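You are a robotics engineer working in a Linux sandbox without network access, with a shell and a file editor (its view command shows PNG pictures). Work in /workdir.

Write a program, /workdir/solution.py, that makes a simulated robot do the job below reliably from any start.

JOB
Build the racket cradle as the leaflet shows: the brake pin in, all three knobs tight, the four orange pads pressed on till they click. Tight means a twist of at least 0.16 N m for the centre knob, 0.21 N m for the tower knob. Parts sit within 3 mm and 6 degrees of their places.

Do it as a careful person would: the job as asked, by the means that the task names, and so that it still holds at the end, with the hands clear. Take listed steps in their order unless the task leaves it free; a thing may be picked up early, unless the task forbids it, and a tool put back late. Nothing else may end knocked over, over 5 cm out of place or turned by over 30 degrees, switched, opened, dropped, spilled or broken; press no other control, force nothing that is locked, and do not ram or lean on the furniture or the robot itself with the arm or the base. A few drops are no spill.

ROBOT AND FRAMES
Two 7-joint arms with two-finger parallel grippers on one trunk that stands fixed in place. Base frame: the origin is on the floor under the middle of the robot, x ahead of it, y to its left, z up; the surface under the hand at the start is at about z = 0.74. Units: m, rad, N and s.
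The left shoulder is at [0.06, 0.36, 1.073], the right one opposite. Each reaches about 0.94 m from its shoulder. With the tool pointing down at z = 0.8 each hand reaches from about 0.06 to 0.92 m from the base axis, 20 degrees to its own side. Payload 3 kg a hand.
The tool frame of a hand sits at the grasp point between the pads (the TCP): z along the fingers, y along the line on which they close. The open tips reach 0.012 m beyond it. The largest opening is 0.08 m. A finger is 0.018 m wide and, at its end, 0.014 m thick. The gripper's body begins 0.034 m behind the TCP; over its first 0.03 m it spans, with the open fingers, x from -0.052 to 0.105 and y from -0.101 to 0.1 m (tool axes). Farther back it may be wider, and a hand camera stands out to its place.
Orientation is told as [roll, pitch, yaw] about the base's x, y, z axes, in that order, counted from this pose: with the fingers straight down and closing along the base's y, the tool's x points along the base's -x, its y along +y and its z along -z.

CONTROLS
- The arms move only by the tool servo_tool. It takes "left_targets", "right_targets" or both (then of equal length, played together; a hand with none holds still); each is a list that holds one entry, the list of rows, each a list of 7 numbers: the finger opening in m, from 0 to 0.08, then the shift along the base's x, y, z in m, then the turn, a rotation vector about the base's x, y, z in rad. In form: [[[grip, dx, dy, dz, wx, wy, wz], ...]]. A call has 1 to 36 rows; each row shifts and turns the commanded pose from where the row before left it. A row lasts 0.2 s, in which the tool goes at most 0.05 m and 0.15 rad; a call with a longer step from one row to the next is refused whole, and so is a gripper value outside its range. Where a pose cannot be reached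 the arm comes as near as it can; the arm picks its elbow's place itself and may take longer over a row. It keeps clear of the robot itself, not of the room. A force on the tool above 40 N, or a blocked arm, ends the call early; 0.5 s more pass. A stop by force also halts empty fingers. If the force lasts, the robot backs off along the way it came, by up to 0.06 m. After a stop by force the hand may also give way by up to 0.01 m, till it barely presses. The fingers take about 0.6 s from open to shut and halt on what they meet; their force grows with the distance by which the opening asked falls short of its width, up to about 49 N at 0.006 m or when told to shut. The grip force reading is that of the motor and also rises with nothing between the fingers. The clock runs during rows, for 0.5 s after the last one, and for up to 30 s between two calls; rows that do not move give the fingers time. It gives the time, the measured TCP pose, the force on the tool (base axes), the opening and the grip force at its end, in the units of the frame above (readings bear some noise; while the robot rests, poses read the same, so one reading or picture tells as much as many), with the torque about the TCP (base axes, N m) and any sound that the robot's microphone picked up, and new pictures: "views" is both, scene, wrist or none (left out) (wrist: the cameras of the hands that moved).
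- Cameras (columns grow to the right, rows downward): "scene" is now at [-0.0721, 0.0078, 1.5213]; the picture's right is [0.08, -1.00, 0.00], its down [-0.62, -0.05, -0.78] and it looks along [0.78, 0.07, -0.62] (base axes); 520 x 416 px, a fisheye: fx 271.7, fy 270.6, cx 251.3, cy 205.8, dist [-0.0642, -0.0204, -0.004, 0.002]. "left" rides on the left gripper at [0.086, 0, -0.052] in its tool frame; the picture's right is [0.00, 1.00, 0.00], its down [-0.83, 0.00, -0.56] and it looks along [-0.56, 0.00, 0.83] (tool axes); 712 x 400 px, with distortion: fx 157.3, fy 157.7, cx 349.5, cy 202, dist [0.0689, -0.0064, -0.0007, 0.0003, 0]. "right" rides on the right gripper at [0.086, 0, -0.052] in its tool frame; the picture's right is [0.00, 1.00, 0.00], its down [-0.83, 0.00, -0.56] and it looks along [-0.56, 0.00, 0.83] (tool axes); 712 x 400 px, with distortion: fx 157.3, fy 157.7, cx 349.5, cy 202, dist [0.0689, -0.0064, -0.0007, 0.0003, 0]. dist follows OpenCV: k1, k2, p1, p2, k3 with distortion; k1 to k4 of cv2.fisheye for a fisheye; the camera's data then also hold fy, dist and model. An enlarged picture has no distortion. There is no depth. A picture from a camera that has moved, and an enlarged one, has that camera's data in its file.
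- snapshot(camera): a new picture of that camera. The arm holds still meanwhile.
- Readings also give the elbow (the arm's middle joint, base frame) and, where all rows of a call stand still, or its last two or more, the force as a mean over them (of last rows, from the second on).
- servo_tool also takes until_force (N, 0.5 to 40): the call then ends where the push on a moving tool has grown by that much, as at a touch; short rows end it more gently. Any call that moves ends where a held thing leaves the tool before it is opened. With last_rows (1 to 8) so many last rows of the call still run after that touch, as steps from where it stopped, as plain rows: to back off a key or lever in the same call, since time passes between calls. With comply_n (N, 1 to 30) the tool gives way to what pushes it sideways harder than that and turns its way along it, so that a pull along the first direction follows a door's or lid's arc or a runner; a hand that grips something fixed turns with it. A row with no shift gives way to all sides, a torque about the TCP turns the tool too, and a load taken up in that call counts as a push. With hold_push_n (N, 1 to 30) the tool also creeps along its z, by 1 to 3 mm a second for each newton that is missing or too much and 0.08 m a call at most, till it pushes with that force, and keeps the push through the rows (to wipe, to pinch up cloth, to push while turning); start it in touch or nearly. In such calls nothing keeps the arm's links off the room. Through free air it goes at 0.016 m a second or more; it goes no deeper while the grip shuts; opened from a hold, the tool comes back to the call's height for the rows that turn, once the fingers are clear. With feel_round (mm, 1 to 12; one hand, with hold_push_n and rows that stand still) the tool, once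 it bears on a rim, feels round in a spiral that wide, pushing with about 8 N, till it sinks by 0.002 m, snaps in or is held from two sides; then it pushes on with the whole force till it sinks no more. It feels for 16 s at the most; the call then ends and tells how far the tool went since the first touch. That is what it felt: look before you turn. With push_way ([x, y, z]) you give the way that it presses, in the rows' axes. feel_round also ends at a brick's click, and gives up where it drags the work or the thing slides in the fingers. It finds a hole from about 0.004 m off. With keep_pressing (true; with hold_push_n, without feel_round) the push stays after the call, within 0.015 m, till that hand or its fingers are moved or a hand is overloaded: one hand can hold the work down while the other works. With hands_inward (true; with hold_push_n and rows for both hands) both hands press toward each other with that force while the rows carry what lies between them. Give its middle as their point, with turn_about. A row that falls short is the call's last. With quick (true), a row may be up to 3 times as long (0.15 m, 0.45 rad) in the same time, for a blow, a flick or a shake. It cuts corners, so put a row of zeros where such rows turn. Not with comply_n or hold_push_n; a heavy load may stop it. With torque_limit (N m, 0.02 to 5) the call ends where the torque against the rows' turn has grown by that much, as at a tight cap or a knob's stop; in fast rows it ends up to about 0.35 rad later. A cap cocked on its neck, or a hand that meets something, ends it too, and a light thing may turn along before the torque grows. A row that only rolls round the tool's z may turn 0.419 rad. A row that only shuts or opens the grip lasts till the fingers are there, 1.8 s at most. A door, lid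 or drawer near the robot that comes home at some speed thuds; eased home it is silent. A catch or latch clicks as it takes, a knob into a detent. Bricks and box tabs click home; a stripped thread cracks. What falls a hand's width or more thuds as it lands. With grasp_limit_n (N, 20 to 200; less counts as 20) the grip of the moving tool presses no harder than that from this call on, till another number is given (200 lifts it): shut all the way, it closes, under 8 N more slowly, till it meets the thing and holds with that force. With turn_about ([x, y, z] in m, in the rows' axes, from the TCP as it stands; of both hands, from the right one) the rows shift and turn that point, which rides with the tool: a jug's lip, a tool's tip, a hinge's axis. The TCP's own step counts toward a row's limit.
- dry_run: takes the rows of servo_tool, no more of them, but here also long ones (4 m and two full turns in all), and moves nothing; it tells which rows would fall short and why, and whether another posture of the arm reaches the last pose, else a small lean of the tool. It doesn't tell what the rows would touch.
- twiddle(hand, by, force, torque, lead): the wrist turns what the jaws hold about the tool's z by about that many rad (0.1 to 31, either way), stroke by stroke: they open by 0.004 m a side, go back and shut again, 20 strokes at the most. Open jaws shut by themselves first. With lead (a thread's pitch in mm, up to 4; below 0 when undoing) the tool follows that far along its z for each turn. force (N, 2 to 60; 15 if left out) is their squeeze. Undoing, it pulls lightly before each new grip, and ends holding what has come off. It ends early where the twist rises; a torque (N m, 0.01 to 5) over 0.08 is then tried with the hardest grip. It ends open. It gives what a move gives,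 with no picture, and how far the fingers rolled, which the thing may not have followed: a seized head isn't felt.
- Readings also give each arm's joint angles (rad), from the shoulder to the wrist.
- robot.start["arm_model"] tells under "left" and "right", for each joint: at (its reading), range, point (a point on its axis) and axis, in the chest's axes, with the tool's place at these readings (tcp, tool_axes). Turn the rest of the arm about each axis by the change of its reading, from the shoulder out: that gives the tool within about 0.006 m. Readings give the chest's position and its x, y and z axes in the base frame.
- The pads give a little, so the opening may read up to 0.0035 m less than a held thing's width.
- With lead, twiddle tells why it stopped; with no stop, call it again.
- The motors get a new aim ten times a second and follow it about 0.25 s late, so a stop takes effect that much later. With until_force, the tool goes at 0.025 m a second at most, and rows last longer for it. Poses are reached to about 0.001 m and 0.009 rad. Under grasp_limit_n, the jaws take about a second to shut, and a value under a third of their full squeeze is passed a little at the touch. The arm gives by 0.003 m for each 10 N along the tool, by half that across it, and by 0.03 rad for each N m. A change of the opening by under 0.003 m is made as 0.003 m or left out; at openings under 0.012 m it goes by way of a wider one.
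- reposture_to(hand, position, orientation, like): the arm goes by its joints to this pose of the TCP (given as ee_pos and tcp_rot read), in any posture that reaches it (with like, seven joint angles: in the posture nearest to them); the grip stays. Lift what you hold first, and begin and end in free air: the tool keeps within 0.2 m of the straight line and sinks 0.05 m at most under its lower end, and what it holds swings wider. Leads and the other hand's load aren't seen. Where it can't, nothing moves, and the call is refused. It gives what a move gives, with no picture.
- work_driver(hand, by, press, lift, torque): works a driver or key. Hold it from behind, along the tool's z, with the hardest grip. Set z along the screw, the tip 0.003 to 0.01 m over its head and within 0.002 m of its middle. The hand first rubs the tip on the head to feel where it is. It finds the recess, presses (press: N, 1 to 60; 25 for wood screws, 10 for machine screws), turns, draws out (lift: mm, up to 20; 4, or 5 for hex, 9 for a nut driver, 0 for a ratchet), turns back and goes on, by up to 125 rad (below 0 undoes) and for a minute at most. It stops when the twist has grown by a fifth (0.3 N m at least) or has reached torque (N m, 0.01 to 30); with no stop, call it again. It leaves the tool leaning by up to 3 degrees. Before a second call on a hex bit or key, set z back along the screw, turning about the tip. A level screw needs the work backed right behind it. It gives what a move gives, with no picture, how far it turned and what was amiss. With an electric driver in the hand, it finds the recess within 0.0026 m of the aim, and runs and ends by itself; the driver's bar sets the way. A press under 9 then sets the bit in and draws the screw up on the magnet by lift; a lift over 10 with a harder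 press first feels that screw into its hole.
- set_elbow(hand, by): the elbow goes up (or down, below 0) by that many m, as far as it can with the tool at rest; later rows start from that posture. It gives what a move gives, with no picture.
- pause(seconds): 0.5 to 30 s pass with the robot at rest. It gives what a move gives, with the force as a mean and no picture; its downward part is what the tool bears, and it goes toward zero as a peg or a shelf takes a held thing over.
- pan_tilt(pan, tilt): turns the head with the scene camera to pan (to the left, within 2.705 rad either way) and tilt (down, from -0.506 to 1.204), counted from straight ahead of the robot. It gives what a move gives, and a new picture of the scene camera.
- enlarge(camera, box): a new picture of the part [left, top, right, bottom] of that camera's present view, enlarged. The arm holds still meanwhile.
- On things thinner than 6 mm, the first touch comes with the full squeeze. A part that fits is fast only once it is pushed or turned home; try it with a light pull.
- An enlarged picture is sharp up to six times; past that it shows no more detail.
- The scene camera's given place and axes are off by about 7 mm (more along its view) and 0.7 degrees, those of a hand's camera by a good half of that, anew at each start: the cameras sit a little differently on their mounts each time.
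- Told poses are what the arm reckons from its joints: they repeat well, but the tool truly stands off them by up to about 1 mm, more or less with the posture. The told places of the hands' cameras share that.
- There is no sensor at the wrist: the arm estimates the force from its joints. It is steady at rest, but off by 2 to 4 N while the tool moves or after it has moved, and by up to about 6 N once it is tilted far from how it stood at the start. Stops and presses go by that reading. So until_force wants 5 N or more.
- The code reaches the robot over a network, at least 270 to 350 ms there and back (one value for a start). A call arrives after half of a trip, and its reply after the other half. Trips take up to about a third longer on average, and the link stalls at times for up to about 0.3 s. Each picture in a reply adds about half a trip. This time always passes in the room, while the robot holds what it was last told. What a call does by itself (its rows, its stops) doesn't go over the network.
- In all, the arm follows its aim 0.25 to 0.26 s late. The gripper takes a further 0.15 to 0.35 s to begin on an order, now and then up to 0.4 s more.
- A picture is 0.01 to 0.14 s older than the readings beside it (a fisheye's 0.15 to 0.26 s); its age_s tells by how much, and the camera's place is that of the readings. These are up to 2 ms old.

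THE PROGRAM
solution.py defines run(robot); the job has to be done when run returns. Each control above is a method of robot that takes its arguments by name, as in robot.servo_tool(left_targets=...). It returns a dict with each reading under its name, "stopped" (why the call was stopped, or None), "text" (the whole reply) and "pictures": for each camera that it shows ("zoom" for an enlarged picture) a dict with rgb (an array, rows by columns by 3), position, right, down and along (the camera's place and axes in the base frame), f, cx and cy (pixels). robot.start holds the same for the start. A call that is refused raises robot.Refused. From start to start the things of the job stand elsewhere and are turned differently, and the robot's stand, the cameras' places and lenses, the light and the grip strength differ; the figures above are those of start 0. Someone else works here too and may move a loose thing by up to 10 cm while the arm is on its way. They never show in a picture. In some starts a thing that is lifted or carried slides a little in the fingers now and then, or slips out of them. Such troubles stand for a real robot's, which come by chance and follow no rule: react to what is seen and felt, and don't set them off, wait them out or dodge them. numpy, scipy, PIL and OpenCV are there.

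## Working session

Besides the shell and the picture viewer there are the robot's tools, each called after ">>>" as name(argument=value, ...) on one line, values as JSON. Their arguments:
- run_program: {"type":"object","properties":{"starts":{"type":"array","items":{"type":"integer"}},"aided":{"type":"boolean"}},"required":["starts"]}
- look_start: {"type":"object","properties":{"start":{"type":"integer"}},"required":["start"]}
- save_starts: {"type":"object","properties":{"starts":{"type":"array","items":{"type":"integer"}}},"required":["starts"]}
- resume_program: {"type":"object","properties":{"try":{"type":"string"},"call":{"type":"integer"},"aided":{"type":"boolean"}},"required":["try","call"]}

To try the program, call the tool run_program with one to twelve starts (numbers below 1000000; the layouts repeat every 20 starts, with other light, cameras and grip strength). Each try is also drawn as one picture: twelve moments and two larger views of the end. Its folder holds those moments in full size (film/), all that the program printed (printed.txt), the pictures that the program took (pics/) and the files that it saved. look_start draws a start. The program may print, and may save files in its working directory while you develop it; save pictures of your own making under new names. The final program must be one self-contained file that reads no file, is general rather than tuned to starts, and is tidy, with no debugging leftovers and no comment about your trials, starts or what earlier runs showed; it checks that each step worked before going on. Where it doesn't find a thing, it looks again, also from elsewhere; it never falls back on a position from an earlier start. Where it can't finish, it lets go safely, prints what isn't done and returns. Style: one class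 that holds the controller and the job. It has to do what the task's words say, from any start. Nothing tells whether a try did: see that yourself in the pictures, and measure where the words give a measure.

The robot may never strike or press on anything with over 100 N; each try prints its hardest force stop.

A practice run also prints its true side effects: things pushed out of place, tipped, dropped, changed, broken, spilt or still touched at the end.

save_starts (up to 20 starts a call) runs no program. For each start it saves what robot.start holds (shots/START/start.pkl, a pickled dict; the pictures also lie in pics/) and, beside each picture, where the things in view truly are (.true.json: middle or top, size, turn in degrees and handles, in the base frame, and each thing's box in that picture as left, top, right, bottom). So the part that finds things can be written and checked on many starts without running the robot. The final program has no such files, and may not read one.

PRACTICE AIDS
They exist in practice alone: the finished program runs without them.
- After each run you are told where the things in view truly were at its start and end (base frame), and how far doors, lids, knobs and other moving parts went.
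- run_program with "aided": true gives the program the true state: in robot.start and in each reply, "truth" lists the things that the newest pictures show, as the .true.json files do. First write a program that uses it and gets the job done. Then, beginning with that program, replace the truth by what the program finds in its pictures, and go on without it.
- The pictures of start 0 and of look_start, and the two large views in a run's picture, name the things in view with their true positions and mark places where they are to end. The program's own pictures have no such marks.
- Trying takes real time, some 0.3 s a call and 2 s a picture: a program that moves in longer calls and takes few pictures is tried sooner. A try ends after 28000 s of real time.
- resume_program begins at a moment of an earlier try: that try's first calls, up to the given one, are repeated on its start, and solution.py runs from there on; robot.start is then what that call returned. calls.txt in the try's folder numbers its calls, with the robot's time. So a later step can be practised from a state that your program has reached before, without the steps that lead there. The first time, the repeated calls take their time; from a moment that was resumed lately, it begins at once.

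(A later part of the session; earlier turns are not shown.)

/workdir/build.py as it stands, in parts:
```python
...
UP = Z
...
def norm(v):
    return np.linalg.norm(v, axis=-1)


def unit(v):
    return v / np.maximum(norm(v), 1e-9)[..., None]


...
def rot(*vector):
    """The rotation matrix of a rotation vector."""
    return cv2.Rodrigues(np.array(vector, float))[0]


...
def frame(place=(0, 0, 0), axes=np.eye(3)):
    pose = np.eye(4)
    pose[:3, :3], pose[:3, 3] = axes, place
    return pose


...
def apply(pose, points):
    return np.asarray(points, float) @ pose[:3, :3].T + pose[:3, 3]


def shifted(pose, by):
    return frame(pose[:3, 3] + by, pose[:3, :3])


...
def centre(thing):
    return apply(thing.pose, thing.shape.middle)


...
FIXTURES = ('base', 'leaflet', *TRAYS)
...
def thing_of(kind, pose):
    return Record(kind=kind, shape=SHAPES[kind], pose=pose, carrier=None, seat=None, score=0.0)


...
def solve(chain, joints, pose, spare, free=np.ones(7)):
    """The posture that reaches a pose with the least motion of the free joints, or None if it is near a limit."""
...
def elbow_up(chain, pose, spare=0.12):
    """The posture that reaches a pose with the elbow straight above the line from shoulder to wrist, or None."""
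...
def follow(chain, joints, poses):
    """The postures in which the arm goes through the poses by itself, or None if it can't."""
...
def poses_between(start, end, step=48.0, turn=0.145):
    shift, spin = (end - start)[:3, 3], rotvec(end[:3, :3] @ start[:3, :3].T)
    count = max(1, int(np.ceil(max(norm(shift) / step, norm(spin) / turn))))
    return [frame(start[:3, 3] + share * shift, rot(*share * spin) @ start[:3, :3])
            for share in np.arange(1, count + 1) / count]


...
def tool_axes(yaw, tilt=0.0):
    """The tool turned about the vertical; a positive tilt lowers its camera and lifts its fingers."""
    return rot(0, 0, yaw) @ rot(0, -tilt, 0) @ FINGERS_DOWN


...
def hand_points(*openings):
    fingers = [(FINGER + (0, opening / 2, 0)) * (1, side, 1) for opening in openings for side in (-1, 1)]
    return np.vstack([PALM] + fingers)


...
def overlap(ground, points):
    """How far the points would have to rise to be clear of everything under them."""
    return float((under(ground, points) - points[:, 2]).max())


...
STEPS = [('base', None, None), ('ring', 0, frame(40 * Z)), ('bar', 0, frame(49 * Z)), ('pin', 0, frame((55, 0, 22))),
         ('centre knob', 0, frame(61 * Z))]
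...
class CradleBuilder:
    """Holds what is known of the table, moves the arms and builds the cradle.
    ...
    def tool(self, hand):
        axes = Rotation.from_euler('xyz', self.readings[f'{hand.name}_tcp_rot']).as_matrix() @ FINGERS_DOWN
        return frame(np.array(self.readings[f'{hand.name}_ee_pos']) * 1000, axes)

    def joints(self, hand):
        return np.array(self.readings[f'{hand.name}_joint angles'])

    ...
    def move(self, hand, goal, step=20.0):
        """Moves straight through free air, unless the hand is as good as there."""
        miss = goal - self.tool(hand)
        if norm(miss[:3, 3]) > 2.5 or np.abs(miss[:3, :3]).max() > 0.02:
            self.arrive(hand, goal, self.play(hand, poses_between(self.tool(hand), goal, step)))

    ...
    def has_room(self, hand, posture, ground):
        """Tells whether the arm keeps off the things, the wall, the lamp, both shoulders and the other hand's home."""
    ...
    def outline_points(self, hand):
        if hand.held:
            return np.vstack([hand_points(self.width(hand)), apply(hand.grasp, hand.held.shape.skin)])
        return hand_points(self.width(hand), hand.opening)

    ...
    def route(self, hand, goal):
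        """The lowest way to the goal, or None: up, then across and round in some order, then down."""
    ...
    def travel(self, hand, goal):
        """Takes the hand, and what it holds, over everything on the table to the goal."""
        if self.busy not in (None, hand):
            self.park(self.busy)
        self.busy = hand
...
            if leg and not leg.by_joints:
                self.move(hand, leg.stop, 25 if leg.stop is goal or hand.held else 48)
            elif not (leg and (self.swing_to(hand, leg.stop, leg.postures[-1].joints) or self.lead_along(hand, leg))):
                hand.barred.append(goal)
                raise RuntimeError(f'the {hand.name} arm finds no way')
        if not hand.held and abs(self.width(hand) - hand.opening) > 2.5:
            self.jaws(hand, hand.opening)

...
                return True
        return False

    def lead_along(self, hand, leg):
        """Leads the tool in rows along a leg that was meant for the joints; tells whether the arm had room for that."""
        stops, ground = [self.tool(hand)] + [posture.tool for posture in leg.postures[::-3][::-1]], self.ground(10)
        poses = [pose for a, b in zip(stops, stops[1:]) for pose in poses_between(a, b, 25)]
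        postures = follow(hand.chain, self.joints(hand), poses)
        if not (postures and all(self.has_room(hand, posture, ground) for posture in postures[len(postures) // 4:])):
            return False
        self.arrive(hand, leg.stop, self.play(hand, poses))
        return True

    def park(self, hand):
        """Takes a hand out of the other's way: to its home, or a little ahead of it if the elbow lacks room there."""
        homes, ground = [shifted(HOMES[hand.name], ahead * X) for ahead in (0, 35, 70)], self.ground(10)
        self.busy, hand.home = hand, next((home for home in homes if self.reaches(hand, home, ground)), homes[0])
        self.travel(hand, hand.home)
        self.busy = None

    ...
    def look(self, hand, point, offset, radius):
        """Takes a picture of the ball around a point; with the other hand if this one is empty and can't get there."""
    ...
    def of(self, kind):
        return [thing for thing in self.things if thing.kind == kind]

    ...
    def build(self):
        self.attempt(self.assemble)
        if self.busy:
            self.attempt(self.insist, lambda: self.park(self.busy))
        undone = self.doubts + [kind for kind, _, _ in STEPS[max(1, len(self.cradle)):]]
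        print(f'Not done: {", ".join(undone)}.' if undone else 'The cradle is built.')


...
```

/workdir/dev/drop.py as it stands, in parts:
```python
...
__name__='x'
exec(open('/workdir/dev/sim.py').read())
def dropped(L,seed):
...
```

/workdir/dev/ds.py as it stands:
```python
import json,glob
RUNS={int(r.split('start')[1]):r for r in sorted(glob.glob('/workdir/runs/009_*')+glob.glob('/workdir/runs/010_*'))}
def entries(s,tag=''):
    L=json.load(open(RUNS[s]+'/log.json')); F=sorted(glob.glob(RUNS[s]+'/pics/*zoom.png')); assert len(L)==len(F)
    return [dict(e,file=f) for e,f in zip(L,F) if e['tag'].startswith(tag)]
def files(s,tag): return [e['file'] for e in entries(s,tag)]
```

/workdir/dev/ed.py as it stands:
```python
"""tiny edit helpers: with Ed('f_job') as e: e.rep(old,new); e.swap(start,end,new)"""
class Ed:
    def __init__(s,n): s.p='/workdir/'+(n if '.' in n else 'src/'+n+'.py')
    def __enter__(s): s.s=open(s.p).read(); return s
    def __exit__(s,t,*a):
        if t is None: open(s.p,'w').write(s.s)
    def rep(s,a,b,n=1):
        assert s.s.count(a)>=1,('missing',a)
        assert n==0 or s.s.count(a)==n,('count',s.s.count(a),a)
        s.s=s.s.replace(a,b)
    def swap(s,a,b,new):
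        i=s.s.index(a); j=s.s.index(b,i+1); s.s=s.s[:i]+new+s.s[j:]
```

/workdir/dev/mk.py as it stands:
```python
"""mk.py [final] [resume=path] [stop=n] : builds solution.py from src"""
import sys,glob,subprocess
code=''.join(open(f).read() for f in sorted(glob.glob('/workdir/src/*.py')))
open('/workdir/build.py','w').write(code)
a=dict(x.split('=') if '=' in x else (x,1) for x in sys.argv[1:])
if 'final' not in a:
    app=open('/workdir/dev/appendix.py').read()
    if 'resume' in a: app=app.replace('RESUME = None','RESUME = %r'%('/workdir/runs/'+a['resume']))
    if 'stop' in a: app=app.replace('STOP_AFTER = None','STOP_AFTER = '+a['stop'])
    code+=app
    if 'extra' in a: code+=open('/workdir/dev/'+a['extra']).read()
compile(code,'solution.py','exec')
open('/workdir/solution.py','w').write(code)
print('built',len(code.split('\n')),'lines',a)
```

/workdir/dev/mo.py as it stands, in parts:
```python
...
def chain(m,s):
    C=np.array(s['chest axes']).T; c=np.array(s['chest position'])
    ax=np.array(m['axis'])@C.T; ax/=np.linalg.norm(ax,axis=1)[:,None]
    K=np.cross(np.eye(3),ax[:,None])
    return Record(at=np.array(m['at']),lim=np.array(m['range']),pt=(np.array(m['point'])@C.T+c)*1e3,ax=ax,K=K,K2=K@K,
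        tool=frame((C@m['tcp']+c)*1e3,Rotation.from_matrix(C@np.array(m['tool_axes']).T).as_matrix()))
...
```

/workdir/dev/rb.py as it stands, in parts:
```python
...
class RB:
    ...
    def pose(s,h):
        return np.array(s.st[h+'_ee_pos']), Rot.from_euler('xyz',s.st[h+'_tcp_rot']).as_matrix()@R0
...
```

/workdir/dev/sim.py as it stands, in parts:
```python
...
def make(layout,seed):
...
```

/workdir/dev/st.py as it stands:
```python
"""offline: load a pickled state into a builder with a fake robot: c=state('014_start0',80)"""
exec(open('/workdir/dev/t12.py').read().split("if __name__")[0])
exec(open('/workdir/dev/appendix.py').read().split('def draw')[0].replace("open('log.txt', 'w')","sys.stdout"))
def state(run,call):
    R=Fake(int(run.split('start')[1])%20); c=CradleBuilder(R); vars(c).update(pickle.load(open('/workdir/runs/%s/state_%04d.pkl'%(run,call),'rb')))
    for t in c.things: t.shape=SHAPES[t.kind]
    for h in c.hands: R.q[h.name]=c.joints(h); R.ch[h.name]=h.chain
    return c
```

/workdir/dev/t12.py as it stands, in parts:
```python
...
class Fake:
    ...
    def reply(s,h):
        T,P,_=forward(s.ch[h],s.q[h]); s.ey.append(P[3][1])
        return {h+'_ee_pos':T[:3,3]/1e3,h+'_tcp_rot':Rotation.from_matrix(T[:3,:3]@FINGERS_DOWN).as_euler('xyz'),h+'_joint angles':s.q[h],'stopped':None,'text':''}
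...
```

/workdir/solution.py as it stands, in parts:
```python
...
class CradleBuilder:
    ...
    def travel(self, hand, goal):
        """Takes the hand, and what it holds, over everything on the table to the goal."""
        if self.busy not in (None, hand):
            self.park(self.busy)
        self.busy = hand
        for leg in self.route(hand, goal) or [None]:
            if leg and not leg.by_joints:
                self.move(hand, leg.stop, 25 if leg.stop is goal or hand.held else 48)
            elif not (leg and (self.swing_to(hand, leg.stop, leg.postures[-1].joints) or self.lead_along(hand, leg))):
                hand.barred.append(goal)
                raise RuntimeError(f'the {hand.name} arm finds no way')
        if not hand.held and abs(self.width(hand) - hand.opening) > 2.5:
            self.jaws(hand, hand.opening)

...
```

```bash
cd /workdir; python dev/mk.py final; md5sum solution.py
python - <<'E'
exec(open('/workdir/dev/ed.py').read())
with Ed('f_job') as e:
    e.rep("""        for leg in self.route(hand, goal) or [None]:
""","""        for leg in self.route(hand, goal) or self.relax(hand) and self.route(hand, goal) or [None]:
""")
    e.rep("""    def lead_along(self, hand, leg):""",'''    def relax(self, hand):
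        """Moves a stretched or cramped arm a little toward its middle reach; tells whether it had room to."""
        start, ground, points = self.tool(hand), self.ground(3), self.outline_points(hand)
        outward = (start[:3, 3] - hand.chain.points[1]) * (1, 1, 0)
        way = unit(outward) * np.clip(540 - norm(outward), -60, 60)
        for share, turn, up in itertools.product((1, 0.5), (0, 0.7, -0.7), (0, 15, 40)):
            poses = poses_between(start, shifted(start, share * rot(0, 0, turn) @ way + up * UP), 6)
            end = follow(hand.chain, self.joints(hand), poses[-1:])
            if end and self.has_room(hand, end[0], ground) and all(overlap(ground, apply(pose, points)) < 0 for pose in poses):
                self.move(hand, poses[-1], 12)
                return True
        return False

    def lead_along(self, hand, leg):''')
    e.rep("""            if end and self.has_room(hand, end[0], ground) and all(overlap(ground, apply(pose, points)) < 0 for pose in poses):
""","""            clear = all(overlap(ground, apply(pose, points)) < 0 for pose in poses)
            if end and clear and self.has_room(hand, end[0], ground):
""")
E
python - <<'E'
import glob
open('/workdir/build.py','w').write(''.join(open(f).read() for f in sorted(glob.glob('/workdir/src/*.py'))))
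E
cat dev/t12.py | head -70
```

```text
built 2315 lines {'final': 1}
f471f87f61c0c6fc3bcbc547a42be58c  solution.py
"""offline: random travels with a fake robot that follows min-norm IK"""
exec(open('/workdir/dev/vis.py').read())
import pickle
class Fake:
    class Refused(Exception): pass
    def __init__(s,n):
        s.start=pickle.load(open(f'/workdir/shots/{n}/start.pkl','rb')); s.ch={h:arm_chain(s.start['arm_model'][h],s.start) for h in('left','right')}
        s.q={h:np.array(s.start[h+'_joint angles']) for h in s.ch}; s.n=[0,0]; s.ey=[]
    def reply(s,h):
        T,P,_=forward(s.ch[h],s.q[h]); s.ey.append(P[3][1])
        return {h+'_ee_pos':T[:3,3]/1e3,h+'_tcp_rot':Rotation.from_matrix(T[:3,:3]@FINGERS_DOWN).as_euler('xyz'),h+'_joint angles':s.q[h],'stopped':None,'text':''}
    def servo_tool(s,**a):
        h='left' if 'left_targets' in a else 'right'; T=forward(s.ch[h],s.q[h])[0]; s.n[0]+=1
        for r in a[h+'_targets'][0]:
            T=frame(T[:3,3]+np.array(r[1:4])*1e3,rot(*r[4:])@T[:3,:3]); p=solve(s.ch[h],s.q[h],T,-.01)
            if p: s.q[h]=p.joints
        return dict(s.reply(h),**{h+'_gripper_width':r[0]})
    def reposture_to(s,hand,like,**a):
        s.q[hand]=np.array(like); s.n[1]+=1; return s.reply(hand)
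if __name__=='__main__':
  R=Fake(0); c=CradleBuilder(R); c.things=true_things(0)+[thing_of('leaflet',frame((765,120,740)))]; c.bounds=np.array([(287,-600),(1100,746.)])
  rng=np.random.default_rng(0); bad=0; n=0; t0=time.process_time()
  for i in range(300):
    h=c.hands[i//5%2]; y=rng.uniform(-50,520) if h is c.left else rng.uniform(-400,330)
    G=frame((rng.uniform(300,780),y,rng.uniform(850,1000)),tool_axes(rng.uniform(-3.1,3.1),rng.choice([0,0,0.3,-.3,.7])))
    if not c.reaches(h,G,c.ground(10)) or overlap(c.ground(10),apply(G,hand_points(80)))>-8: continue
    n+=1
    try: c.travel(h,G)
    except RuntimeError as e: bad+=1; print(e,c.tool(h)[:3,3].round(),c.joints(h).round(2),G[:3,3].round(),elbow_up(h.chain,G).joints.round(2))
  print(n,bad,R.n,max(R.ey),(time.process_time()-t0)/n)
```

```bash
cd /workdir; cat > dev/t40.py <<'E'
"""stuck postures: can the arm get home / to a viewpoint from awkward postures?"""
import sys
exec(open('/workdir/dev/sim.py').read().split("if __name__=='__main__':\n    rng")[0])
def finished(layout):
    c=make(layout,0); c.things=[t for t in c.things if t.kind in FIXTURES]
    for kind,carrier,seat in STEPS[1:]:
        t=thing_of(kind,c.cradle[carrier].pose@seat); t.carrier,t.seat=c.cradle[carrier],seat; c.cradle.append(t); c.things.append(t)
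    c.robot.want=0
    for h in c.hands: put(c,h,elbow_up(h.chain,h.home).joints)
    return c
def put(c,h,q):
    c.robot.q[h.name]=np.array(q); c.readings.update(c.robot.reply(h.name)); h.barred=[]
def tries(c,h,q,action):
    put(c,h,q); c.busy=h; n=0
    for n in range(4):
        try: action(); return n
        except RuntimeError as e: pass
    return 9
c=finished(1); q=[0.702,1.126,-0.223,0.56,0.206,1.47,0.059]; h=c.right; h.opening=0; c.readings['right_gripper_width']=0
put(c,h,q); print(ts(c.tool(h)))
pad=max(c.of('pad'),key=lambda t:t.pose[0,3])
print('recorded: park',tries(c,h,q,lambda:c.park(h)),'look',tries(c,h,q,lambda:c.look(h,centre(pad),np.array([0,85,130]),60)))
old=CradleBuilder.relax
rng=np.random.default_rng(0)
for use in (0,1):
  CradleBuilder.relax=old if use else (lambda s,h:False)
  res=collections.Counter(); rng=np.random.default_rng(0)
  for layout in range(0,20,3):
    c=finished(layout); g=c.ground(3)
    for h in c.hands:
        k=0
        while k<12:
            az=rng.uniform(-1.1,.3)*(1 if h is c.left else -1); r=rng.choice([rng.uniform(740,800),rng.uniform(330,380)])
            T=frame(h.chain.points[1]*(1,1,0)+(r*np.cos(az),r*np.sin(az),rng.uniform(800,960)),tool_axes(rng.uniform(-3.1,3.1),rng.choice([0,0,.3,-.3])))
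            p=elbow_up(h.chain,T,0.02)
            if not p or overlap(g,apply(T,hand_points(80)))>-3 or not c.has_room(h,p,g): continue
            p=solve(h.chain,p.joints,shifted(T,rng.uniform(0,45)*UP),-0.3)
            if not p or min((np.ptp(h.chain.limits,axis=1)/2-np.abs(p.joints-h.chain.limits.mean(1))))<0: continue
            k+=1; n=tries(c,h,p.joints,lambda:c.park(h)); res[('far' if r>500 else 'near',n)]+=1
            if n==9 and use: print(layout,h.name,ts(p.tool),p.joints.round(2))
            put(c,h,elbow_up(h.chain,h.home).joints); c.busy=None
  print('relax',use,sorted(res.items()))
E
export OMP_NUM_THREADS=1 OPENBLAS_NUM_THREADS=1; sed -i 's/p=solve(s.ch\[h\],s.q\[h\],T,-.01)/p=solve(s.ch[h],s.q[h],T,-.01) or (s.q[h][3]<.7 and solve(s.ch[h],s.q[h],T,-.4))/' dev/t12.py; head -5 dev/vis.py; timeout 550 python dev/t40.py
```

```text
"""offline helpers: loads src pieces, data set views, truth things, overlays"""
import sys,glob,json,time
sys.path.insert(0,'/workdir/dev')
exec(compile(''.join(open(f).read() for f in sorted(glob.glob('/workdir/src/*.py'))),'/workdir/build.py','exec'))
open('/workdir/build.py','w').write(''.join(open(f).read() for f in sorted(glob.glob('/workdir/src/*.py'))))
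(705.3 110.5 970.0 | yaw 30.1 slant 0.3)
recorded: park 0 look 0
relax 0 [(('far', 0), 67), (('far', 9), 1), (('near', 0), 99), (('near', 9), 1)]
relax 1 [(('far', 0), 68), (('near', 0), 100)]
```

```bash
cd /workdir; python - <<'E'
exec(open('/workdir/dev/ed.py').read())
with Ed('f_job') as e:
    e.rep("(0, 0.7, -0.7), (0, 15, 40)):","(0, 0.7, -0.7), (40, 15, 0)):")
E
export OMP_NUM_THREADS=1 OPENBLAS_NUM_THREADS=1; timeout 200 python dev/t40.py; timeout 370 python dev/sim.py 0-19 0 q | cut -c1-250
```

```text
(705.3 110.5 970.0 | yaw 30.1 slant 0.3)
recorded: park 0 look 0
relax 0 [(('far', 0), 67), (('far', 9), 1), (('near', 0), 99), (('near', 9), 1)]
relax 1 [(('far', 0), 68), (('near', 0), 100)]
20 of 20
```

```bash
cd /workdir; python dev/mk.py final; python dev/lint.py | grep -v shadows; awk 'length>120' solution.py | wc -l; rm -rf src_v038; cp -r src src_v038; md5sum solution.py; diff runs/036_start100/solution.py solution.py
```

```text
built 2329 lines {'final': 1}
unused def run
unused def __init__
classes ['CradleBuilder']
0
b784ded9159a51eda1ab2c3db91d336c  solution.py
1329c1329
<         for leg in self.route(hand, goal) or [None]:
---
>         for leg in self.route(hand, goal) or self.relax(hand) and self.route(hand, goal) or [None]:
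1336a1337,1350
> 
>     def relax(self, hand):
>         """Moves a stretched or cramped arm a little toward its middle reach; tells whether it had room to."""
>         start, ground, points = self.tool(hand), self.ground(3), self.outline_points(hand)
>         outward = (start[:3, 3] - hand.chain.points[1]) * (1, 1, 0)
>         way = unit(outward) * np.clip(540 - norm(outward), -60, 60)
>         for share, turn, up in itertools.product((1, 0.5), (0, 0.7, -0.7), (40, 15, 0)):
>             poses = poses_between(start, shifted(start, share * rot(0, 0, turn) @ way + up * UP), 6)
>             end = follow(hand.chain, self.joints(hand), poses[-1:])
>             clear = all(overlap(ground, apply(pose, points)) < 0 for pose in poses)
>             if end and clear and self.has_room(hand, end[0], ground):
>                 self.move(hand, poses[-1], 12)
>                 return True
>         return False
```

>>> run_program(starts=[112,113,114,115,116,117,118,119,120,121,122,123])

```text
start 112: the program ran to its end; ended at 2048 s after 846 calls; force stops 0; side effects: none; picture: runs/038_start112/film.png
truly, at the start (base frame, m): cradle base middle [0.623, 0.07, 0.78], turned 26.0 degrees; thrust ring middle [0.752, -0.205, 0.752], turned 90.0 degrees; turntable bar middle [0.811, 0.107, 0.79], turned -80.0 degrees; brake pin middle [0.706, -0.203, 0.757], turned -168.0 degrees; tower block middle [0.68, -0.149, 0.773], turned -90.0 degrees; shoulder arm middle [0.732, 0.49, 0.776], turned -4.0 degrees; head support middle [0.514, 0.567, 0.775], turned 67.0 degrees; tower block middle [0.66, -0.291, 0.773], turned -119.0 degrees; shoulder arm middle [0.617, 0.499, 0.776], turned -4.0 degrees; head support middle [0.517, 0.417, 0.775],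 turned -109.0 degrees; centre knob middle [0.741, -0.137, 0.757], turned 76.0 degrees; tower knob middle [0.595, -0.14, 0.757], turned -151.0 degrees; shoulder pad middle [0.685, -0.086, 0.753], turned 145.0 degrees; shoulder pad middle [0.591, -0.3, 0.761], turned 104.0 degrees; tower knob middle [0.592, -0.247, 0.757], turned -167.0 degrees; shoulder pad middle [0.533, -0.231, 0.761], turned 90.0 degrees
truly, at the end (base frame, m): cradle base middle [0.623, 0.07, 0.78], turned 26.0 degrees; thrust ring middle [0.623, 0.071, 0.784], turned 121.0 degrees; turntable bar middle [0.622, 0.07, 0.839], turned 26.0 degrees; brake pin middle [0.671, 0.094, 0.793], turned -146.0 degrees; tower block middle [0.755, 0.137, 0.826], turned -154.0 degrees; shoulder arm middle [0.506, 0.013, 0.879], turned -154.0 degrees; head support middle [0.748, 0.132, 0.888], turned 26.0 degrees; tower block middle [0.489, 0.004, 0.826], turned -153.0 degrees; shoulder arm middle [0.738, 0.128, 0.879], turned 26.0 degrees; head support middle [0.498, 0.009, 0.888], turned -151.0 degrees; centre knob middle [0.623, 0.07, 0.81], turned 83.0 degrees; tower knob middle [0.479, -0.001, 0.882], turned -168.0 degrees; shoulder pad middle [0.668, 0.192, 0.906], turned 172.0 degrees; shoulder pad middle [0.746, 0.034, 0.906], turned 131.0 degrees; tower knob middle [0.766, 0.142, 0.882], turned -155.0 degrees; shoulder pad middle [0.499, 0.107, 0.905], turned 112.0 degrees
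Setback: the arm slipped out of the fingers.
The cradle is built.

start 113: the program ran to its end; ended at 2237 s after 945 calls; force stops 0; side effects: none; picture: runs/038_start113/film.png
truly, at the start (base frame, m): cradle base middle [0.707, 0.061, 0.78], turned -108.0 degrees; thrust ring middle [0.852, -0.205, 0.752], turned 90.0 degrees; turntable bar middle [0.899, 0.112, 0.79], turned -93.0 degrees; brake pin middle [0.706, -0.202, 0.757], turned 25.0 degrees; tower block middle [0.778, -0.228, 0.773], turned -159.0 degrees; shoulder arm middle [0.873, 0.441, 0.776], turned -6.0 degrees; head support middle [0.667, 0.516, 0.775], turned -96.0 degrees; tower block middle [0.775, -0.288, 0.773], turned -168.0 degrees; shoulder arm middle [0.758, 0.453, 0.776], turned -6.0 degrees; head support middle [0.657, 0.411, 0.775], turned -96.0 degrees; centre knob middle [0.852, -0.14, 0.757], turned 90.0 degrees; tower knob middle [0.695, -0.13, 0.757], turned -137.0 degrees; shoulder pad middle [0.603, -0.191, 0.761], turned -5.0 degrees; shoulder pad middle [0.658, -0.195, 0.761], turned -121.0 degrees; tower knob middle [0.705, -0.255, 0.757], turned 90.0 degrees; shoulder pad middle [0.617, -0.257, 0.761], turned 10.0 degrees
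truly, at the end (base frame, m): cradle base middle [0.707, 0.061, 0.78], turned -108.0 degrees; thrust ring middle [0.707, 0.062, 0.784], turned 111.0 degrees; turntable bar middle [0.708, 0.062, 0.839], turned -108.0 degrees; brake pin middle [0.691, 0.009, 0.792], turned 62.0 degrees; tower block middle [0.753, 0.204, 0.826], turned -110.0 degrees; shoulder arm middle [0.668, -0.062, 0.879], turned -109.0 degrees; head support middle [0.75, 0.195, 0.888], turned 69.0 degrees; tower block middle [0.662, -0.079, 0.826], turned -108.0 degrees; shoulder arm middle [0.747, 0.185, 0.879], turned 69.0 degrees; head support middle [0.665, -0.072, 0.888], turned -110.0 degrees; centre knob middle [0.707, 0.061, 0.81], turned 100.0 degrees; tower knob middle [0.757, 0.214, 0.882], turned -148.0 degrees; shoulder pad middle [0.817, 0.121, 0.905], turned 54.0 degrees; shoulder pad middle [0.763, -0.057, 0.905], turned -139.0 degrees; tower knob middle [0.659, -0.091, 0.882], turned 81.0 degrees; shoulder pad middle [0.596, -0.001, 0.906], turned 29.0 degrees
The cradle is built.

start 114: the program ran to its end; ended at 2258 s after 900 calls; force stops 0; side effects: none; picture: runs/038_start114/film.png
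truly, at the start (base frame, m): cradle base middle [0.614, 0.221, 0.78], turned -28.0 degrees; thrust ring middle [0.802, -0.155, 0.752], turned 90.0 degrees; turntable bar middle [0.838, 0.155, 0.79], turned -84.0 degrees; brake pin middle [0.784, -0.239, 0.757], turned 75.0 degrees; tower block middle [0.73, -0.099, 0.773], turned -90.0 degrees; shoulder arm middle [0.792, 0.58, 0.776], turned -7.0 degrees; head support middle [0.582, 0.568, 0.775], turned -92.0 degrees; tower block middle [0.73, -0.209, 0.773], turned -90.0 degrees; shoulder arm middle [0.678, 0.511, 0.776], turned -2.0 degrees; head support middle [0.579, 0.481, 0.775], turned -49.0 degrees; centre knob middle [0.802, -0.09, 0.757], turned 90.0 degrees; tower knob middle [0.74, -0.157, 0.757], turned -3.0 degrees; shoulder pad middle [0.606, -0.072, 0.761], turned -118.0 degrees; shoulder pad middle [0.659, -0.254, 0.761], turned 117.0 degrees; tower knob middle [0.655, -0.205, 0.757], turned 90.0 degrees; shoulder pad middle [0.668, -0.128, 0.761], turned 64.0 degrees
truly, at the end (base frame, m): cradle base middle [0.613, 0.222, 0.78], turned -28.0 degrees; thrust ring middle [0.614, 0.221, 0.784], turned 107.0 degrees; turntable bar middle [0.614, 0.222, 0.839], turned -29.0 degrees; brake pin middle [0.662, 0.196, 0.792], turned 145.0 degrees; tower block middle [0.745, 0.15, 0.826], turned -28.0 degrees; shoulder arm middle [0.728, 0.159, 0.879], turned -26.0 degrees; head support middle [0.491, 0.288, 0.888], turned 148.0 degrees; tower block middle [0.484, 0.294, 0.826], turned -28.0 degrees; shoulder arm middle [0.501, 0.284, 0.879], turned 151.0 degrees; head support middle [0.737, 0.155, 0.888], turned -32.0 degrees; centre knob middle [0.613, 0.222, 0.81], turned -22.0 degrees;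 tower knob middle [0.755, 0.145, 0.882], turned -16.0 degrees; shoulder pad middle [0.575, 0.343, 0.905], turned -93.0 degrees; shoulder pad middle [0.657, 0.095, 0.905], turned 139.0 degrees; tower knob middle [0.474, 0.298, 0.882], turned 60.0 degrees; shoulder pad middle [0.488, 0.19, 0.905], turned 87.0 degrees
Setback: the arm has slid too far in the fingers.
The cradle is built.

start 115: the program ran to its end; ended at 2049 s after 863 calls; force stops 0; side effects: none; picture: runs/038_start115/film.png
truly, at the start (base frame, m): cradle base middle [0.525, 0.22, 0.78], turned -98.0 degrees; thrust ring middle [0.702, -0.155, 0.752], turned 90.0 degrees; turntable bar middle [0.722, 0.176, 0.79], turned -108.0 degrees; brake pin middle [0.498, -0.189, 0.757], turned -50.0 degrees; tower block middle [0.63, -0.099, 0.773], turned -90.0 degrees; shoulder arm middle [0.685, 0.545, 0.776], turned 0.0 degrees; head support middle [0.456, 0.574, 0.775], turned 98.0 degrees; tower block middle [0.613, -0.166, 0.773], turned -77.0 degrees; shoulder arm middle [0.57, 0.545, 0.776], turned 0.0 degrees; head support middle [0.462, 0.485, 0.775], turned -87.0 degrees; centre knob middle [0.702, -0.09, 0.757], turned 90.0 degrees; tower knob middle [0.464, -0.136, 0.757], turned -59.0 degrees; shoulder pad middle [0.555, -0.051, 0.761], turned 143.0 degrees; shoulder pad middle [0.643, -0.258, 0.761], turned 37.0 degrees; tower knob middle [0.543, -0.194, 0.757], turned -95.0 degrees; shoulder pad middle [0.594, -0.281, 0.752], turned 177.0 degrees
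truly, at the end (base frame, m): cradle base middle [0.524, 0.22, 0.78], turned -99.0 degrees; thrust ring middle [0.524, 0.22, 0.784], turned 170.0 degrees; turntable bar middle [0.525, 0.22, 0.839], turned -99.0 degrees; brake pin middle [0.516, 0.166, 0.793], turned 78.0 degrees; tower block middle [0.548, 0.367, 0.826], turned -100.0 degrees; shoulder arm middle [0.504, 0.092, 0.879], turned -99.0 degrees; head support middle [0.546, 0.358, 0.888], turned 77.0 degrees; tower block middle [0.501, 0.073, 0.826], turned -98.0 degrees; shoulder arm middle [0.545, 0.348, 0.879], turned 79.0 degrees; head support middle [0.503, 0.082, 0.888], turned -103.0 degrees; centre knob middle [0.524, 0.22, 0.81], turned -15.0 degrees; tower knob middle [0.499, 0.062, 0.882], turned -83.0 degrees; shoulder pad middle [0.625, 0.297, 0.905], turned 175.0 degrees; shoulder pad middle [0.423, 0.14, 0.905], turned 70.0 degrees; tower knob middle [0.55, 0.378, 0.882], turned -102.0 degrees; shoulder pad middle [0.596, 0.113, 0.905], turned -43.0 degrees
Setback: the pin has slid too far in the fingers.
The cradle is built.

start 116: the program ran to its end; ended at 2229 s after 906 calls; force stops 0; side effects: none; picture: runs/038_start116/film.png
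truly, at the start (base frame, m): cradle base middle [0.646, 0.141, 0.78], turned -61.0 degrees; thrust ring middle [0.752, -0.155, 0.752], turned 90.0 degrees; turntable bar middle [0.817, 0.171, 0.79], turned -91.0 degrees; brake pin middle [0.731, -0.211, 0.757], turned -19.0 degrees; tower block middle [0.667, -0.146, 0.773], turned -157.0 degrees; shoulder arm middle [0.736, 0.542, 0.776], turned 2.0 degrees; head support middle [0.523, 0.588, 0.775], turned -88.0 degrees; tower block middle [0.68, -0.209, 0.773], turned -90.0 degrees; shoulder arm middle [0.621, 0.538, 0.776], turned 2.0 degrees; head support middle [0.526, 0.483, 0.775], turned -88.0 degrees; centre knob middle [0.752, -0.09, 0.757], turned 90.0 degrees; tower knob middle [0.63, -0.084, 0.757], turned -130.0 degrees; shoulder pad middle [0.505, -0.036, 0.753], turned 61.0 degrees; shoulder pad middle [0.601, -0.137, 0.761], turned -179.0 degrees; tower knob middle [0.582, -0.219, 0.757], turned 16.0 degrees; shoulder pad middle [0.559, -0.163, 0.761], turned -64.0 degrees
truly, at the end (base frame, m): cradle base middle [0.646, 0.141, 0.78], turned -61.0 degrees; thrust ring middle [0.646, 0.141, 0.784], turned 122.0 degrees; turntable bar middle [0.646, 0.141, 0.839], turned -61.0 degrees; brake pin middle [0.673, 0.093, 0.792], turned 37.0 degrees; tower block middle [0.575, 0.272, 0.826], turned -61.0 degrees; shoulder arm middle [0.709, 0.027, 0.879], turned -62.0 degrees; head support middle [0.579, 0.264, 0.888], turned 115.0 degrees; tower block middle [0.718, 0.011, 0.826], turned -62.0 degrees; shoulder arm middle [0.584, 0.255, 0.879], turned 118.0 degrees; head support middle [0.713, 0.018, 0.888], turned -63.0 degrees; centre knob middle [0.646, 0.141, 0.81], turned 54.0 degrees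; tower knob middle [0.57, 0.282, 0.882], turned 159.0 degrees; shoulder pad middle [0.615, 0.017, 0.906], turned 42.0 degrees; shoulder pad middle [0.678, 0.265, 0.905], turned -164.0 degrees; tower knob middle [0.723, 0.001, 0.882], turned 41.0 degrees; shoulder pad middle [0.523, 0.183, 0.905], turned -44.0 degrees
The cradle is built.

start 117: the program ran to its end; ended at 2242 s after 947 calls; force stops 0; side effects: none; picture: runs/038_start117/film.png
truly, at the start (base frame, m): cradle base middle [0.414, 0.001, 0.78], turned 114.0 degrees; thrust ring middle [0.552, -0.405, 0.752], turned 90.0 degrees; turntable bar middle [0.595, -0.103, 0.79], turned -94.0 degrees; brake pin middle [0.361, -0.405, 0.757], turned 136.0 degrees; tower block middle [0.48, -0.349, 0.773], turned -90.0 degrees; shoulder arm middle [0.537, 0.295, 0.776], turned 7.0 degrees; head support middle [0.343, 0.344, 0.775], turned -81.0 degrees; tower block middle [0.501, -0.508, 0.773], turned -90.0 degrees; shoulder arm middle [0.423, 0.281, 0.776], turned 7.0 degrees; head support middle [0.348, 0.195, 0.775], turned 94.0 degrees; centre knob middle [0.552, -0.34, 0.757], turned 90.0 degrees; tower knob middle [0.482, -0.437, 0.757], turned -67.0 degrees; shoulder pad middle [0.295, -0.286, 0.753], turned 74.0 degrees; shoulder pad middle [0.308, -0.414, 0.761], turned 83.0 degrees; tower knob middle [0.405, -0.455, 0.757], turned 90.0 degrees; shoulder pad middle [0.415, -0.414, 0.761], turned 86.0 degrees
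truly, at the end (base frame, m): cradle base middle [0.413, 0.001, 0.78], turned 113.0 degrees; thrust ring middle [0.412, 0.001, 0.784], turned 129.0 degrees; turntable bar middle [0.414, 0.002, 0.839], turned -67.0 degrees; brake pin middle [0.392, 0.052, 0.793], turned 97.0 degrees; tower block middle [0.355, 0.138, 0.826], turned -71.0 degrees; shoulder arm middle [0.465, -0.118, 0.879], turned -67.0 degrees; head support middle [0.469, -0.126, 0.888], turned -69.0 degrees; tower block middle [0.474, -0.135, 0.826], turned -69.0 degrees; shoulder arm middle [0.362, 0.12, 0.879], turned 111.0 degrees; head support middle [0.358, 0.13, 0.888], turned 110.0 degrees; centre knob middle [0.413, 0.001, 0.81], turned 13.0 degrees; tower knob middle [0.35, 0.149, 0.882], turned -31.0 degrees; shoulder pad middle [0.37, -0.12, 0.905], turned 73.0 degrees; shoulder pad middle [0.532, -0.051, 0.905], turned 98.0 degrees; tower knob middle [0.477, -0.145, 0.882], turned 92.0 degrees; shoulder pad middle [0.457, 0.119, 0.905], turned 146.0 degrees
Setback: the bar has swung out of line.
The cradle is built.

start 118: the program ran to its end; ended at 2080 s after 872 calls; force stops 0; side effects: none; picture: runs/038_start118/film.png
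truly, at the start (base frame, m): cradle base middle [0.568, 0.168, 0.78], turned 19.0 degrees; thrust ring middle [0.752, -0.205, 0.752], turned 90.0 degrees; turntable bar middle [0.772, 0.118, 0.79], turned 85.0 degrees; brake pin middle [0.55, -0.229, 0.757], turned 103.0 degrees; tower block middle [0.692, -0.204, 0.773], turned -98.0 degrees; shoulder arm middle [0.748, 0.461, 0.776], turned 0.0 degrees; head support middle [0.536, 0.512, 0.775], turned -90.0 degrees; tower block middle [0.67, -0.308, 0.773], turned -21.0 degrees; shoulder arm middle [0.633, 0.46, 0.776], turned 0.0 degrees; head support middle [0.547, 0.39, 0.775], turned 102.0 degrees; centre knob middle [0.752, -0.14, 0.757], turned 90.0 degrees; tower knob middle [0.605, -0.155, 0.757], turned 90.0 degrees; shoulder pad middle [0.598, -0.101, 0.761], turned 176.0 degrees; shoulder pad middle [0.532, -0.273, 0.761], turned -148.0 degrees; tower knob middle [0.606, -0.264, 0.757], turned -171.0 degrees; shoulder pad middle [0.629, -0.208, 0.761], turned 158.0 degrees
truly, at the end (base frame, m): cradle base middle [0.568, 0.168, 0.78], turned 19.0 degrees; thrust ring middle [0.568, 0.169, 0.784], turned 106.0 degrees; turntable bar middle [0.568, 0.168, 0.839], turned 18.0 degrees; brake pin middle [0.62, 0.187, 0.792], turned -154.0 degrees; tower block middle [0.709, 0.215, 0.826], turned -161.0 degrees; shoulder arm middle [0.691, 0.209, 0.879], turned 19.0 degrees; head support middle [0.436, 0.123, 0.888], turned -165.0 degrees; tower block middle [0.427, 0.121, 0.826], turned 19.0 degrees; shoulder arm middle [0.445, 0.127, 0.879], turned -162.0 degrees; head support middle [0.701, 0.213, 0.888], turned 15.0 degrees; centre knob middle [0.568, 0.168, 0.81], turned -36.0 degrees; tower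 knob middle [0.72, 0.219, 0.882], turned 103.0 degrees; shoulder pad middle [0.686, 0.115, 0.905], turned -175.0 degrees; shoulder pad middle [0.506, 0.055, 0.905], turned -131.0 degrees; tower knob middle [0.417, 0.117, 0.882], turned -151.0 degrees; shoulder pad middle [0.452, 0.222, 0.905], turned -171.0 degrees
Setback: the bar slipped out of the fingers.
Setback: the block slipped out of the fingers.
The cradle is built.

start 119: the program ran to its end; ended at 2035 s after 875 calls; force stops 0; side effects: none; picture: runs/038_start119/film.png
truly, at the start (base frame, m): cradle base middle [0.551, 0.199, 0.78], turned 95.0 degrees; thrust ring middle [0.652, -0.155, 0.752], turned 90.0 degrees; turntable bar middle [0.717, 0.163, 0.79], turned -82.0 degrees; brake pin middle [0.475, -0.235, 0.757], turned -73.0 degrees; tower block middle [0.581, -0.145, 0.773], turned -30.0 degrees; shoulder arm middle [0.634, 0.543, 0.776], turned 5.0 degrees; head support middle [0.489, 0.616, 0.775], turned 89.0 degrees; tower block middle [0.58, -0.209, 0.773], turned -90.0 degrees; shoulder arm middle [0.515, 0.461, 0.776], turned -170.0 degrees; head support middle [0.427, 0.474, 0.775], turned -85.0 degrees; centre knob middle [0.652, -0.09, 0.757], turned 90.0 degrees; tower knob middle [0.491, -0.134, 0.757], turned -85.0 degrees; shoulder pad middle [0.433, -0.077, 0.761], turned 90.0 degrees; shoulder pad middle [0.408, -0.128, 0.761], turned 60.0 degrees; tower knob middle [0.534, -0.225, 0.757], turned -173.0 degrees; shoulder pad middle [0.517, -0.083, 0.761], turned -22.0 degrees
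truly, at the end (base frame, m): cradle base middle [0.551, 0.199, 0.78], turned 95.0 degrees; thrust ring middle [0.551, 0.199, 0.784], turned 111.0 degrees; turntable bar middle [0.551, 0.199, 0.839], turned -85.0 degrees; brake pin middle [0.545, 0.253, 0.792], turned 85.0 degrees; tower block middle [0.537, 0.348, 0.826], turned -86.0 degrees; shoulder arm middle [0.539, 0.328, 0.879], turned 94.0 degrees; head support middle [0.538, 0.339, 0.888], turned 93.0 degrees; tower block middle [0.564, 0.051, 0.826], turned -86.0 degrees; shoulder arm middle [0.563, 0.07, 0.879], turned -86.0 degrees; head support middle [0.564, 0.06, 0.888], turned -88.0 degrees; centre knob middle [0.551, 0.199, 0.81], turned 116.0 degrees; tower knob middle [0.536, 0.358, 0.882], turned -91.0 degrees; shoulder pad middle [0.453, 0.288, 0.905], turned 130.0 degrees; shoulder pad middle [0.649, 0.111, 0.906], turned 89.0 degrees; tower knob middle [0.565, 0.04, 0.882], turned -175.0 degrees; shoulder pad middle [0.629, 0.299, 0.905], turned 8.0 degrees
The cradle is built.

start 120: the program ran to its end; ended at 2027 s after 845 calls; force stops 0; side effects: none; picture: runs/038_start120/film.png
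truly, at the start (base frame, m): cradle base middle [0.436, 0.152, 0.78], turned 160.0 degrees; thrust ring middle [0.53, -0.251, 0.752], turned -79.0 degrees; turntable bar middle [0.664, 0.1, 0.79], turned -96.0 degrees; brake pin middle [0.364, -0.248, 0.757], turned -17.0 degrees; tower block middle [0.382, -0.336, 0.773], turned 118.0 degrees; shoulder arm middle [0.57, 0.423, 0.776], turned 2.0 degrees; head support middle [0.353, 0.478, 0.775], turned 69.0 degrees; tower block middle [0.468, -0.322, 0.773], turned 57.0 degrees; shoulder arm middle [0.455, 0.419, 0.776], turned 2.0 degrees; head support middle [0.36, 0.365, 0.775], turned -88.0 degrees; centre knob middle [0.602, -0.19, 0.757], turned 90.0 degrees; tower knob middle [0.455, -0.205, 0.757], turned 90.0 degrees; shoulder pad middle [0.482, -0.12, 0.752], turned -9.0 degrees; shoulder pad middle [0.531, -0.182, 0.761], turned -109.0 degrees; tower knob middle [0.357, -0.187, 0.757], turned 65.0 degrees; shoulder pad middle [0.538, -0.33, 0.761], turned 127.0 degrees
truly, at the end (base frame, m): cradle base middle [0.436, 0.152, 0.78], turned 160.0 degrees; thrust ring middle [0.436, 0.152, 0.784], turned -69.0 degrees; turntable bar middle [0.435, 0.152, 0.839], turned -20.0 degrees; brake pin middle [0.384, 0.17, 0.792], turned 168.0 degrees; tower block middle [0.575, 0.101, 0.826], turned 160.0 degrees; shoulder arm middle [0.313, 0.196, 0.879], turned 160.0 degrees; head support middle [0.567, 0.105, 0.888], turned -21.0 degrees; tower block middle [0.294, 0.203, 0.826], turned -20.0 degrees; shoulder arm middle [0.557, 0.108, 0.879], turned -19.0 degrees; head support middle [0.304, 0.2, 0.888], turned 162.0 degrees; centre knob middle [0.436, 0.152, 0.81], turned 116.0 degrees; tower knob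 middle [0.285, 0.206, 0.882], turned 69.0 degrees; shoulder pad middle [0.552, 0.202, 0.906], turned 90.0 degrees; shoulder pad middle [0.376, 0.267, 0.905], turned -84.0 degrees; tower knob middle [0.586, 0.098, 0.882], turned 53.0 degrees; shoulder pad middle [0.495, 0.036, 0.906], turned 157.0 degrees
The cradle is built.

start 121: the program ran to its end; ended at 2284 s after 988 calls; force stops 0; side effects: none; picture: runs/038_start121/film.png
truly, at the start (base frame, m): cradle base middle [0.577, 0.127, 0.78], turned 130.0 degrees; thrust ring middle [0.752, -0.205, 0.752], turned 90.0 degrees; turntable bar middle [0.775, 0.134, 0.79], turned -103.0 degrees; brake pin middle [0.537, -0.184, 0.757], turned -10.0 degrees; tower block middle [0.68, -0.149, 0.773], turned -90.0 degrees; shoulder arm middle [0.754, 0.459, 0.776], turned -1.0 degrees; head support middle [0.543, 0.518, 0.775], turned -91.0 degrees; tower block middle [0.596, -0.308, 0.773], turned -159.0 degrees; shoulder arm middle [0.639, 0.462, 0.776], turned -1.0 degrees; head support middle [0.541, 0.413, 0.775], turned -91.0 degrees; centre knob middle [0.691, -0.286, 0.757], turned 3.0 degrees; tower knob middle [0.521, -0.248, 0.757], turned -101.0 degrees; shoulder pad middle [0.528, -0.111, 0.761], turned -97.0 degrees; shoulder pad middle [0.622, -0.201, 0.761], turned -138.0 degrees; tower knob middle [0.759, -0.309, 0.757], turned 178.0 degrees; shoulder pad middle [0.529, -0.302, 0.761], turned 27.0 degrees
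truly, at the end (base frame, m): cradle base middle [0.577, 0.127, 0.78], turned 130.0 degrees; thrust ring middle [0.577, 0.128, 0.784], turned 128.0 degrees; turntable bar middle [0.577, 0.128, 0.839], turned -50.0 degrees; brake pin middle [0.541, 0.17, 0.793], turned 156.0 degrees; tower block middle [0.481, 0.243, 0.826], turned -51.0 degrees; shoulder arm middle [0.659, 0.028, 0.879], turned -50.0 degrees; head support middle [0.488, 0.235, 0.888], turned 128.0 degrees; tower block middle [0.671, 0.013, 0.826], turned 130.0 degrees; shoulder arm middle [0.494, 0.227, 0.879], turned 129.0 degrees; head support middle [0.665, 0.02, 0.888], turned -48.0 degrees; centre knob middle [0.577, 0.127, 0.81], turned 8.0 degrees; tower knob middle [0.475, 0.251, 0.882], turned -84.0 degrees; shoulder pad middle [0.584, 0.255, 0.906], turned -64.0 degrees; shoulder pad middle [0.447, 0.145, 0.905], turned -101.0 degrees; tower knob middle [0.679, 0.005, 0.882], turned 165.0 degrees; shoulder pad middle [0.705, 0.111, 0.906], turned 54.0 degrees
Setback: the pin has slid too far in the fingers.
Setback: the support slipped out of the fingers.
Setback: the support slipped out of the fingers.
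Setback: the tower knob slipped out of the fingers.
Setback: the pad slipped out of the fingers.
The cradle is built.

start 122: the program ran to its end; ended at 2173 s after 840 calls; force stops 0; side effects: none; picture: runs/038_start122/film.png
truly, at the start (base frame, m): cradle base middle [0.55, 0.13, 0.78], turned 169.0 degrees; thrust ring middle [0.693, -0.256, 0.752], turned 87.0 degrees; turntable bar middle [0.722, 0.091, 0.79], turned 93.0 degrees; brake pin middle [0.689, -0.321, 0.776], turned 87.0 degrees; tower block middle [0.486, -0.264, 0.773], turned 87.0 degrees; shoulder arm middle [0.684, 0.453, 0.776], turned 7.0 degrees; head support middle [0.467, 0.48, 0.775], turned -83.0 degrees; tower block middle [0.629, -0.355, 0.773], turned -75.0 degrees; shoulder arm middle [0.57, 0.439, 0.776], turned 7.0 degrees; head support middle [0.48, 0.376, 0.775], turned -83.0 degrees; centre knob middle [0.697, -0.191, 0.757], turned 87.0 degrees; tower knob middle [0.538, -0.236, 0.757], turned -90.0 degrees; shoulder pad middle [0.556, -0.151, 0.761], turned 92.0 degrees; shoulder pad middle [0.459, -0.195, 0.761], turned -118.0 degrees; tower knob middle [0.519, -0.344, 0.757], turned 66.0 degrees; shoulder pad middle [0.62, -0.297, 0.761], turned 111.0 degrees
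truly, at the end (base frame, m): cradle base middle [0.55, 0.13, 0.78], turned 169.0 degrees; thrust ring middle [0.55, 0.13, 0.784], turned 87.0 degrees; turntable bar middle [0.549, 0.13, 0.839], turned 169.0 degrees; brake pin middle [0.496, 0.14, 0.792], turned 124.0 degrees; tower block middle [0.696, 0.102, 0.826], turned 169.0 degrees; shoulder arm middle [0.676, 0.105, 0.879], turned -10.0 degrees; head support middle [0.412, 0.157, 0.888], turned 166.0 degrees; tower block middle [0.403, 0.159, 0.826], turned -11.0 degrees; shoulder arm middle [0.423, 0.156, 0.879], turned 169.0 degrees; head support middle [0.686, 0.104, 0.888], turned -14.0 degrees; centre knob middle [0.55, 0.13, 0.81], turned 98.0 degrees; tower knob middle [0.392, 0.161, 0.882], turned -93.0 degrees; shoulder pad middle [0.474, 0.235, 0.906], turned 122.0 degrees; shoulder pad middle [0.44, 0.063, 0.905], turned -98.0 degrees; tower knob middle [0.706, 0.099, 0.882], turned 84.0 degrees; shoulder pad middle [0.657, 0.198, 0.906], turned 141.0 degrees
Setback: the centre knob has moved.
The cradle is built.

start 123: the program ran to its end; ended at 2278 s after 926 calls; force stops 0; side effects: none; picture: runs/038_start123/film.png
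truly, at the start (base frame, m): cradle base middle [0.668, 0.174, 0.78], turned -93.0 degrees; thrust ring middle [0.752, -0.205, 0.752], turned 90.0 degrees; turntable bar middle [0.807, 0.13, 0.79], turned -92.0 degrees; brake pin middle [0.517, -0.222, 0.757], turned 58.0 degrees; tower block middle [0.682, -0.139, 0.773], turned 105.0 degrees; shoulder arm middle [0.738, 0.464, 0.776], turned 6.0 degrees; head support middle [0.487, 0.569, 0.772], turned 115.0 degrees; tower block middle [0.67, -0.305, 0.773], turned 99.0 degrees; shoulder arm middle [0.624, 0.453, 0.776], turned 6.0 degrees; head support middle [0.536, 0.4, 0.775], turned 113.0 degrees; centre knob middle [0.761, -0.136, 0.757], turned -65.0 degrees; tower knob middle [0.605, -0.155, 0.757], turned 90.0 degrees; shoulder pad middle [0.548, -0.118, 0.761], turned -175.0 degrees; shoulder pad middle [0.6, -0.292, 0.761], turned -58.0 degrees; tower knob middle [0.534, -0.282, 0.757], turned -48.0 degrees; shoulder pad middle [0.637, -0.205, 0.761], turned 137.0 degrees
truly, at the end (base frame, m): cradle base middle [0.666, 0.174, 0.78], turned -93.0 degrees; thrust ring middle [0.666, 0.174, 0.784], turned 143.0 degrees; turntable bar middle [0.666, 0.174, 0.839], turned -92.0 degrees; brake pin middle [0.664, 0.119, 0.792], turned 93.0 degrees; tower block middle [0.672, 0.322, 0.826], turned -93.0 degrees; shoulder arm middle [0.661, 0.045, 0.879], turned -94.0 degrees; head support middle [0.659, 0.035, 0.888], turned -92.0 degrees; tower block middle [0.66, 0.025, 0.826], turned 83.0 degrees; shoulder arm middle [0.671, 0.303, 0.879], turned 88.0 degrees; head support middle [0.671, 0.314, 0.888], turned 84.0 degrees; centre knob middle [0.666, 0.174, 0.81], turned 169.0 degrees; tower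 knob middle [0.673, 0.334, 0.882], turned 70.0 degrees; shoulder pad middle [0.758, 0.264, 0.905], turned -151.0 degrees; shoulder pad middle [0.751, 0.074, 0.905], turned -46.0 degrees; tower knob middle [0.659, 0.014, 0.882], turned -44.0 degrees; shoulder pad middle [0.582, 0.272, 0.905], turned 164.0 degrees
Setback: the arm slipped out of the fingers.
The cradle is built.
```

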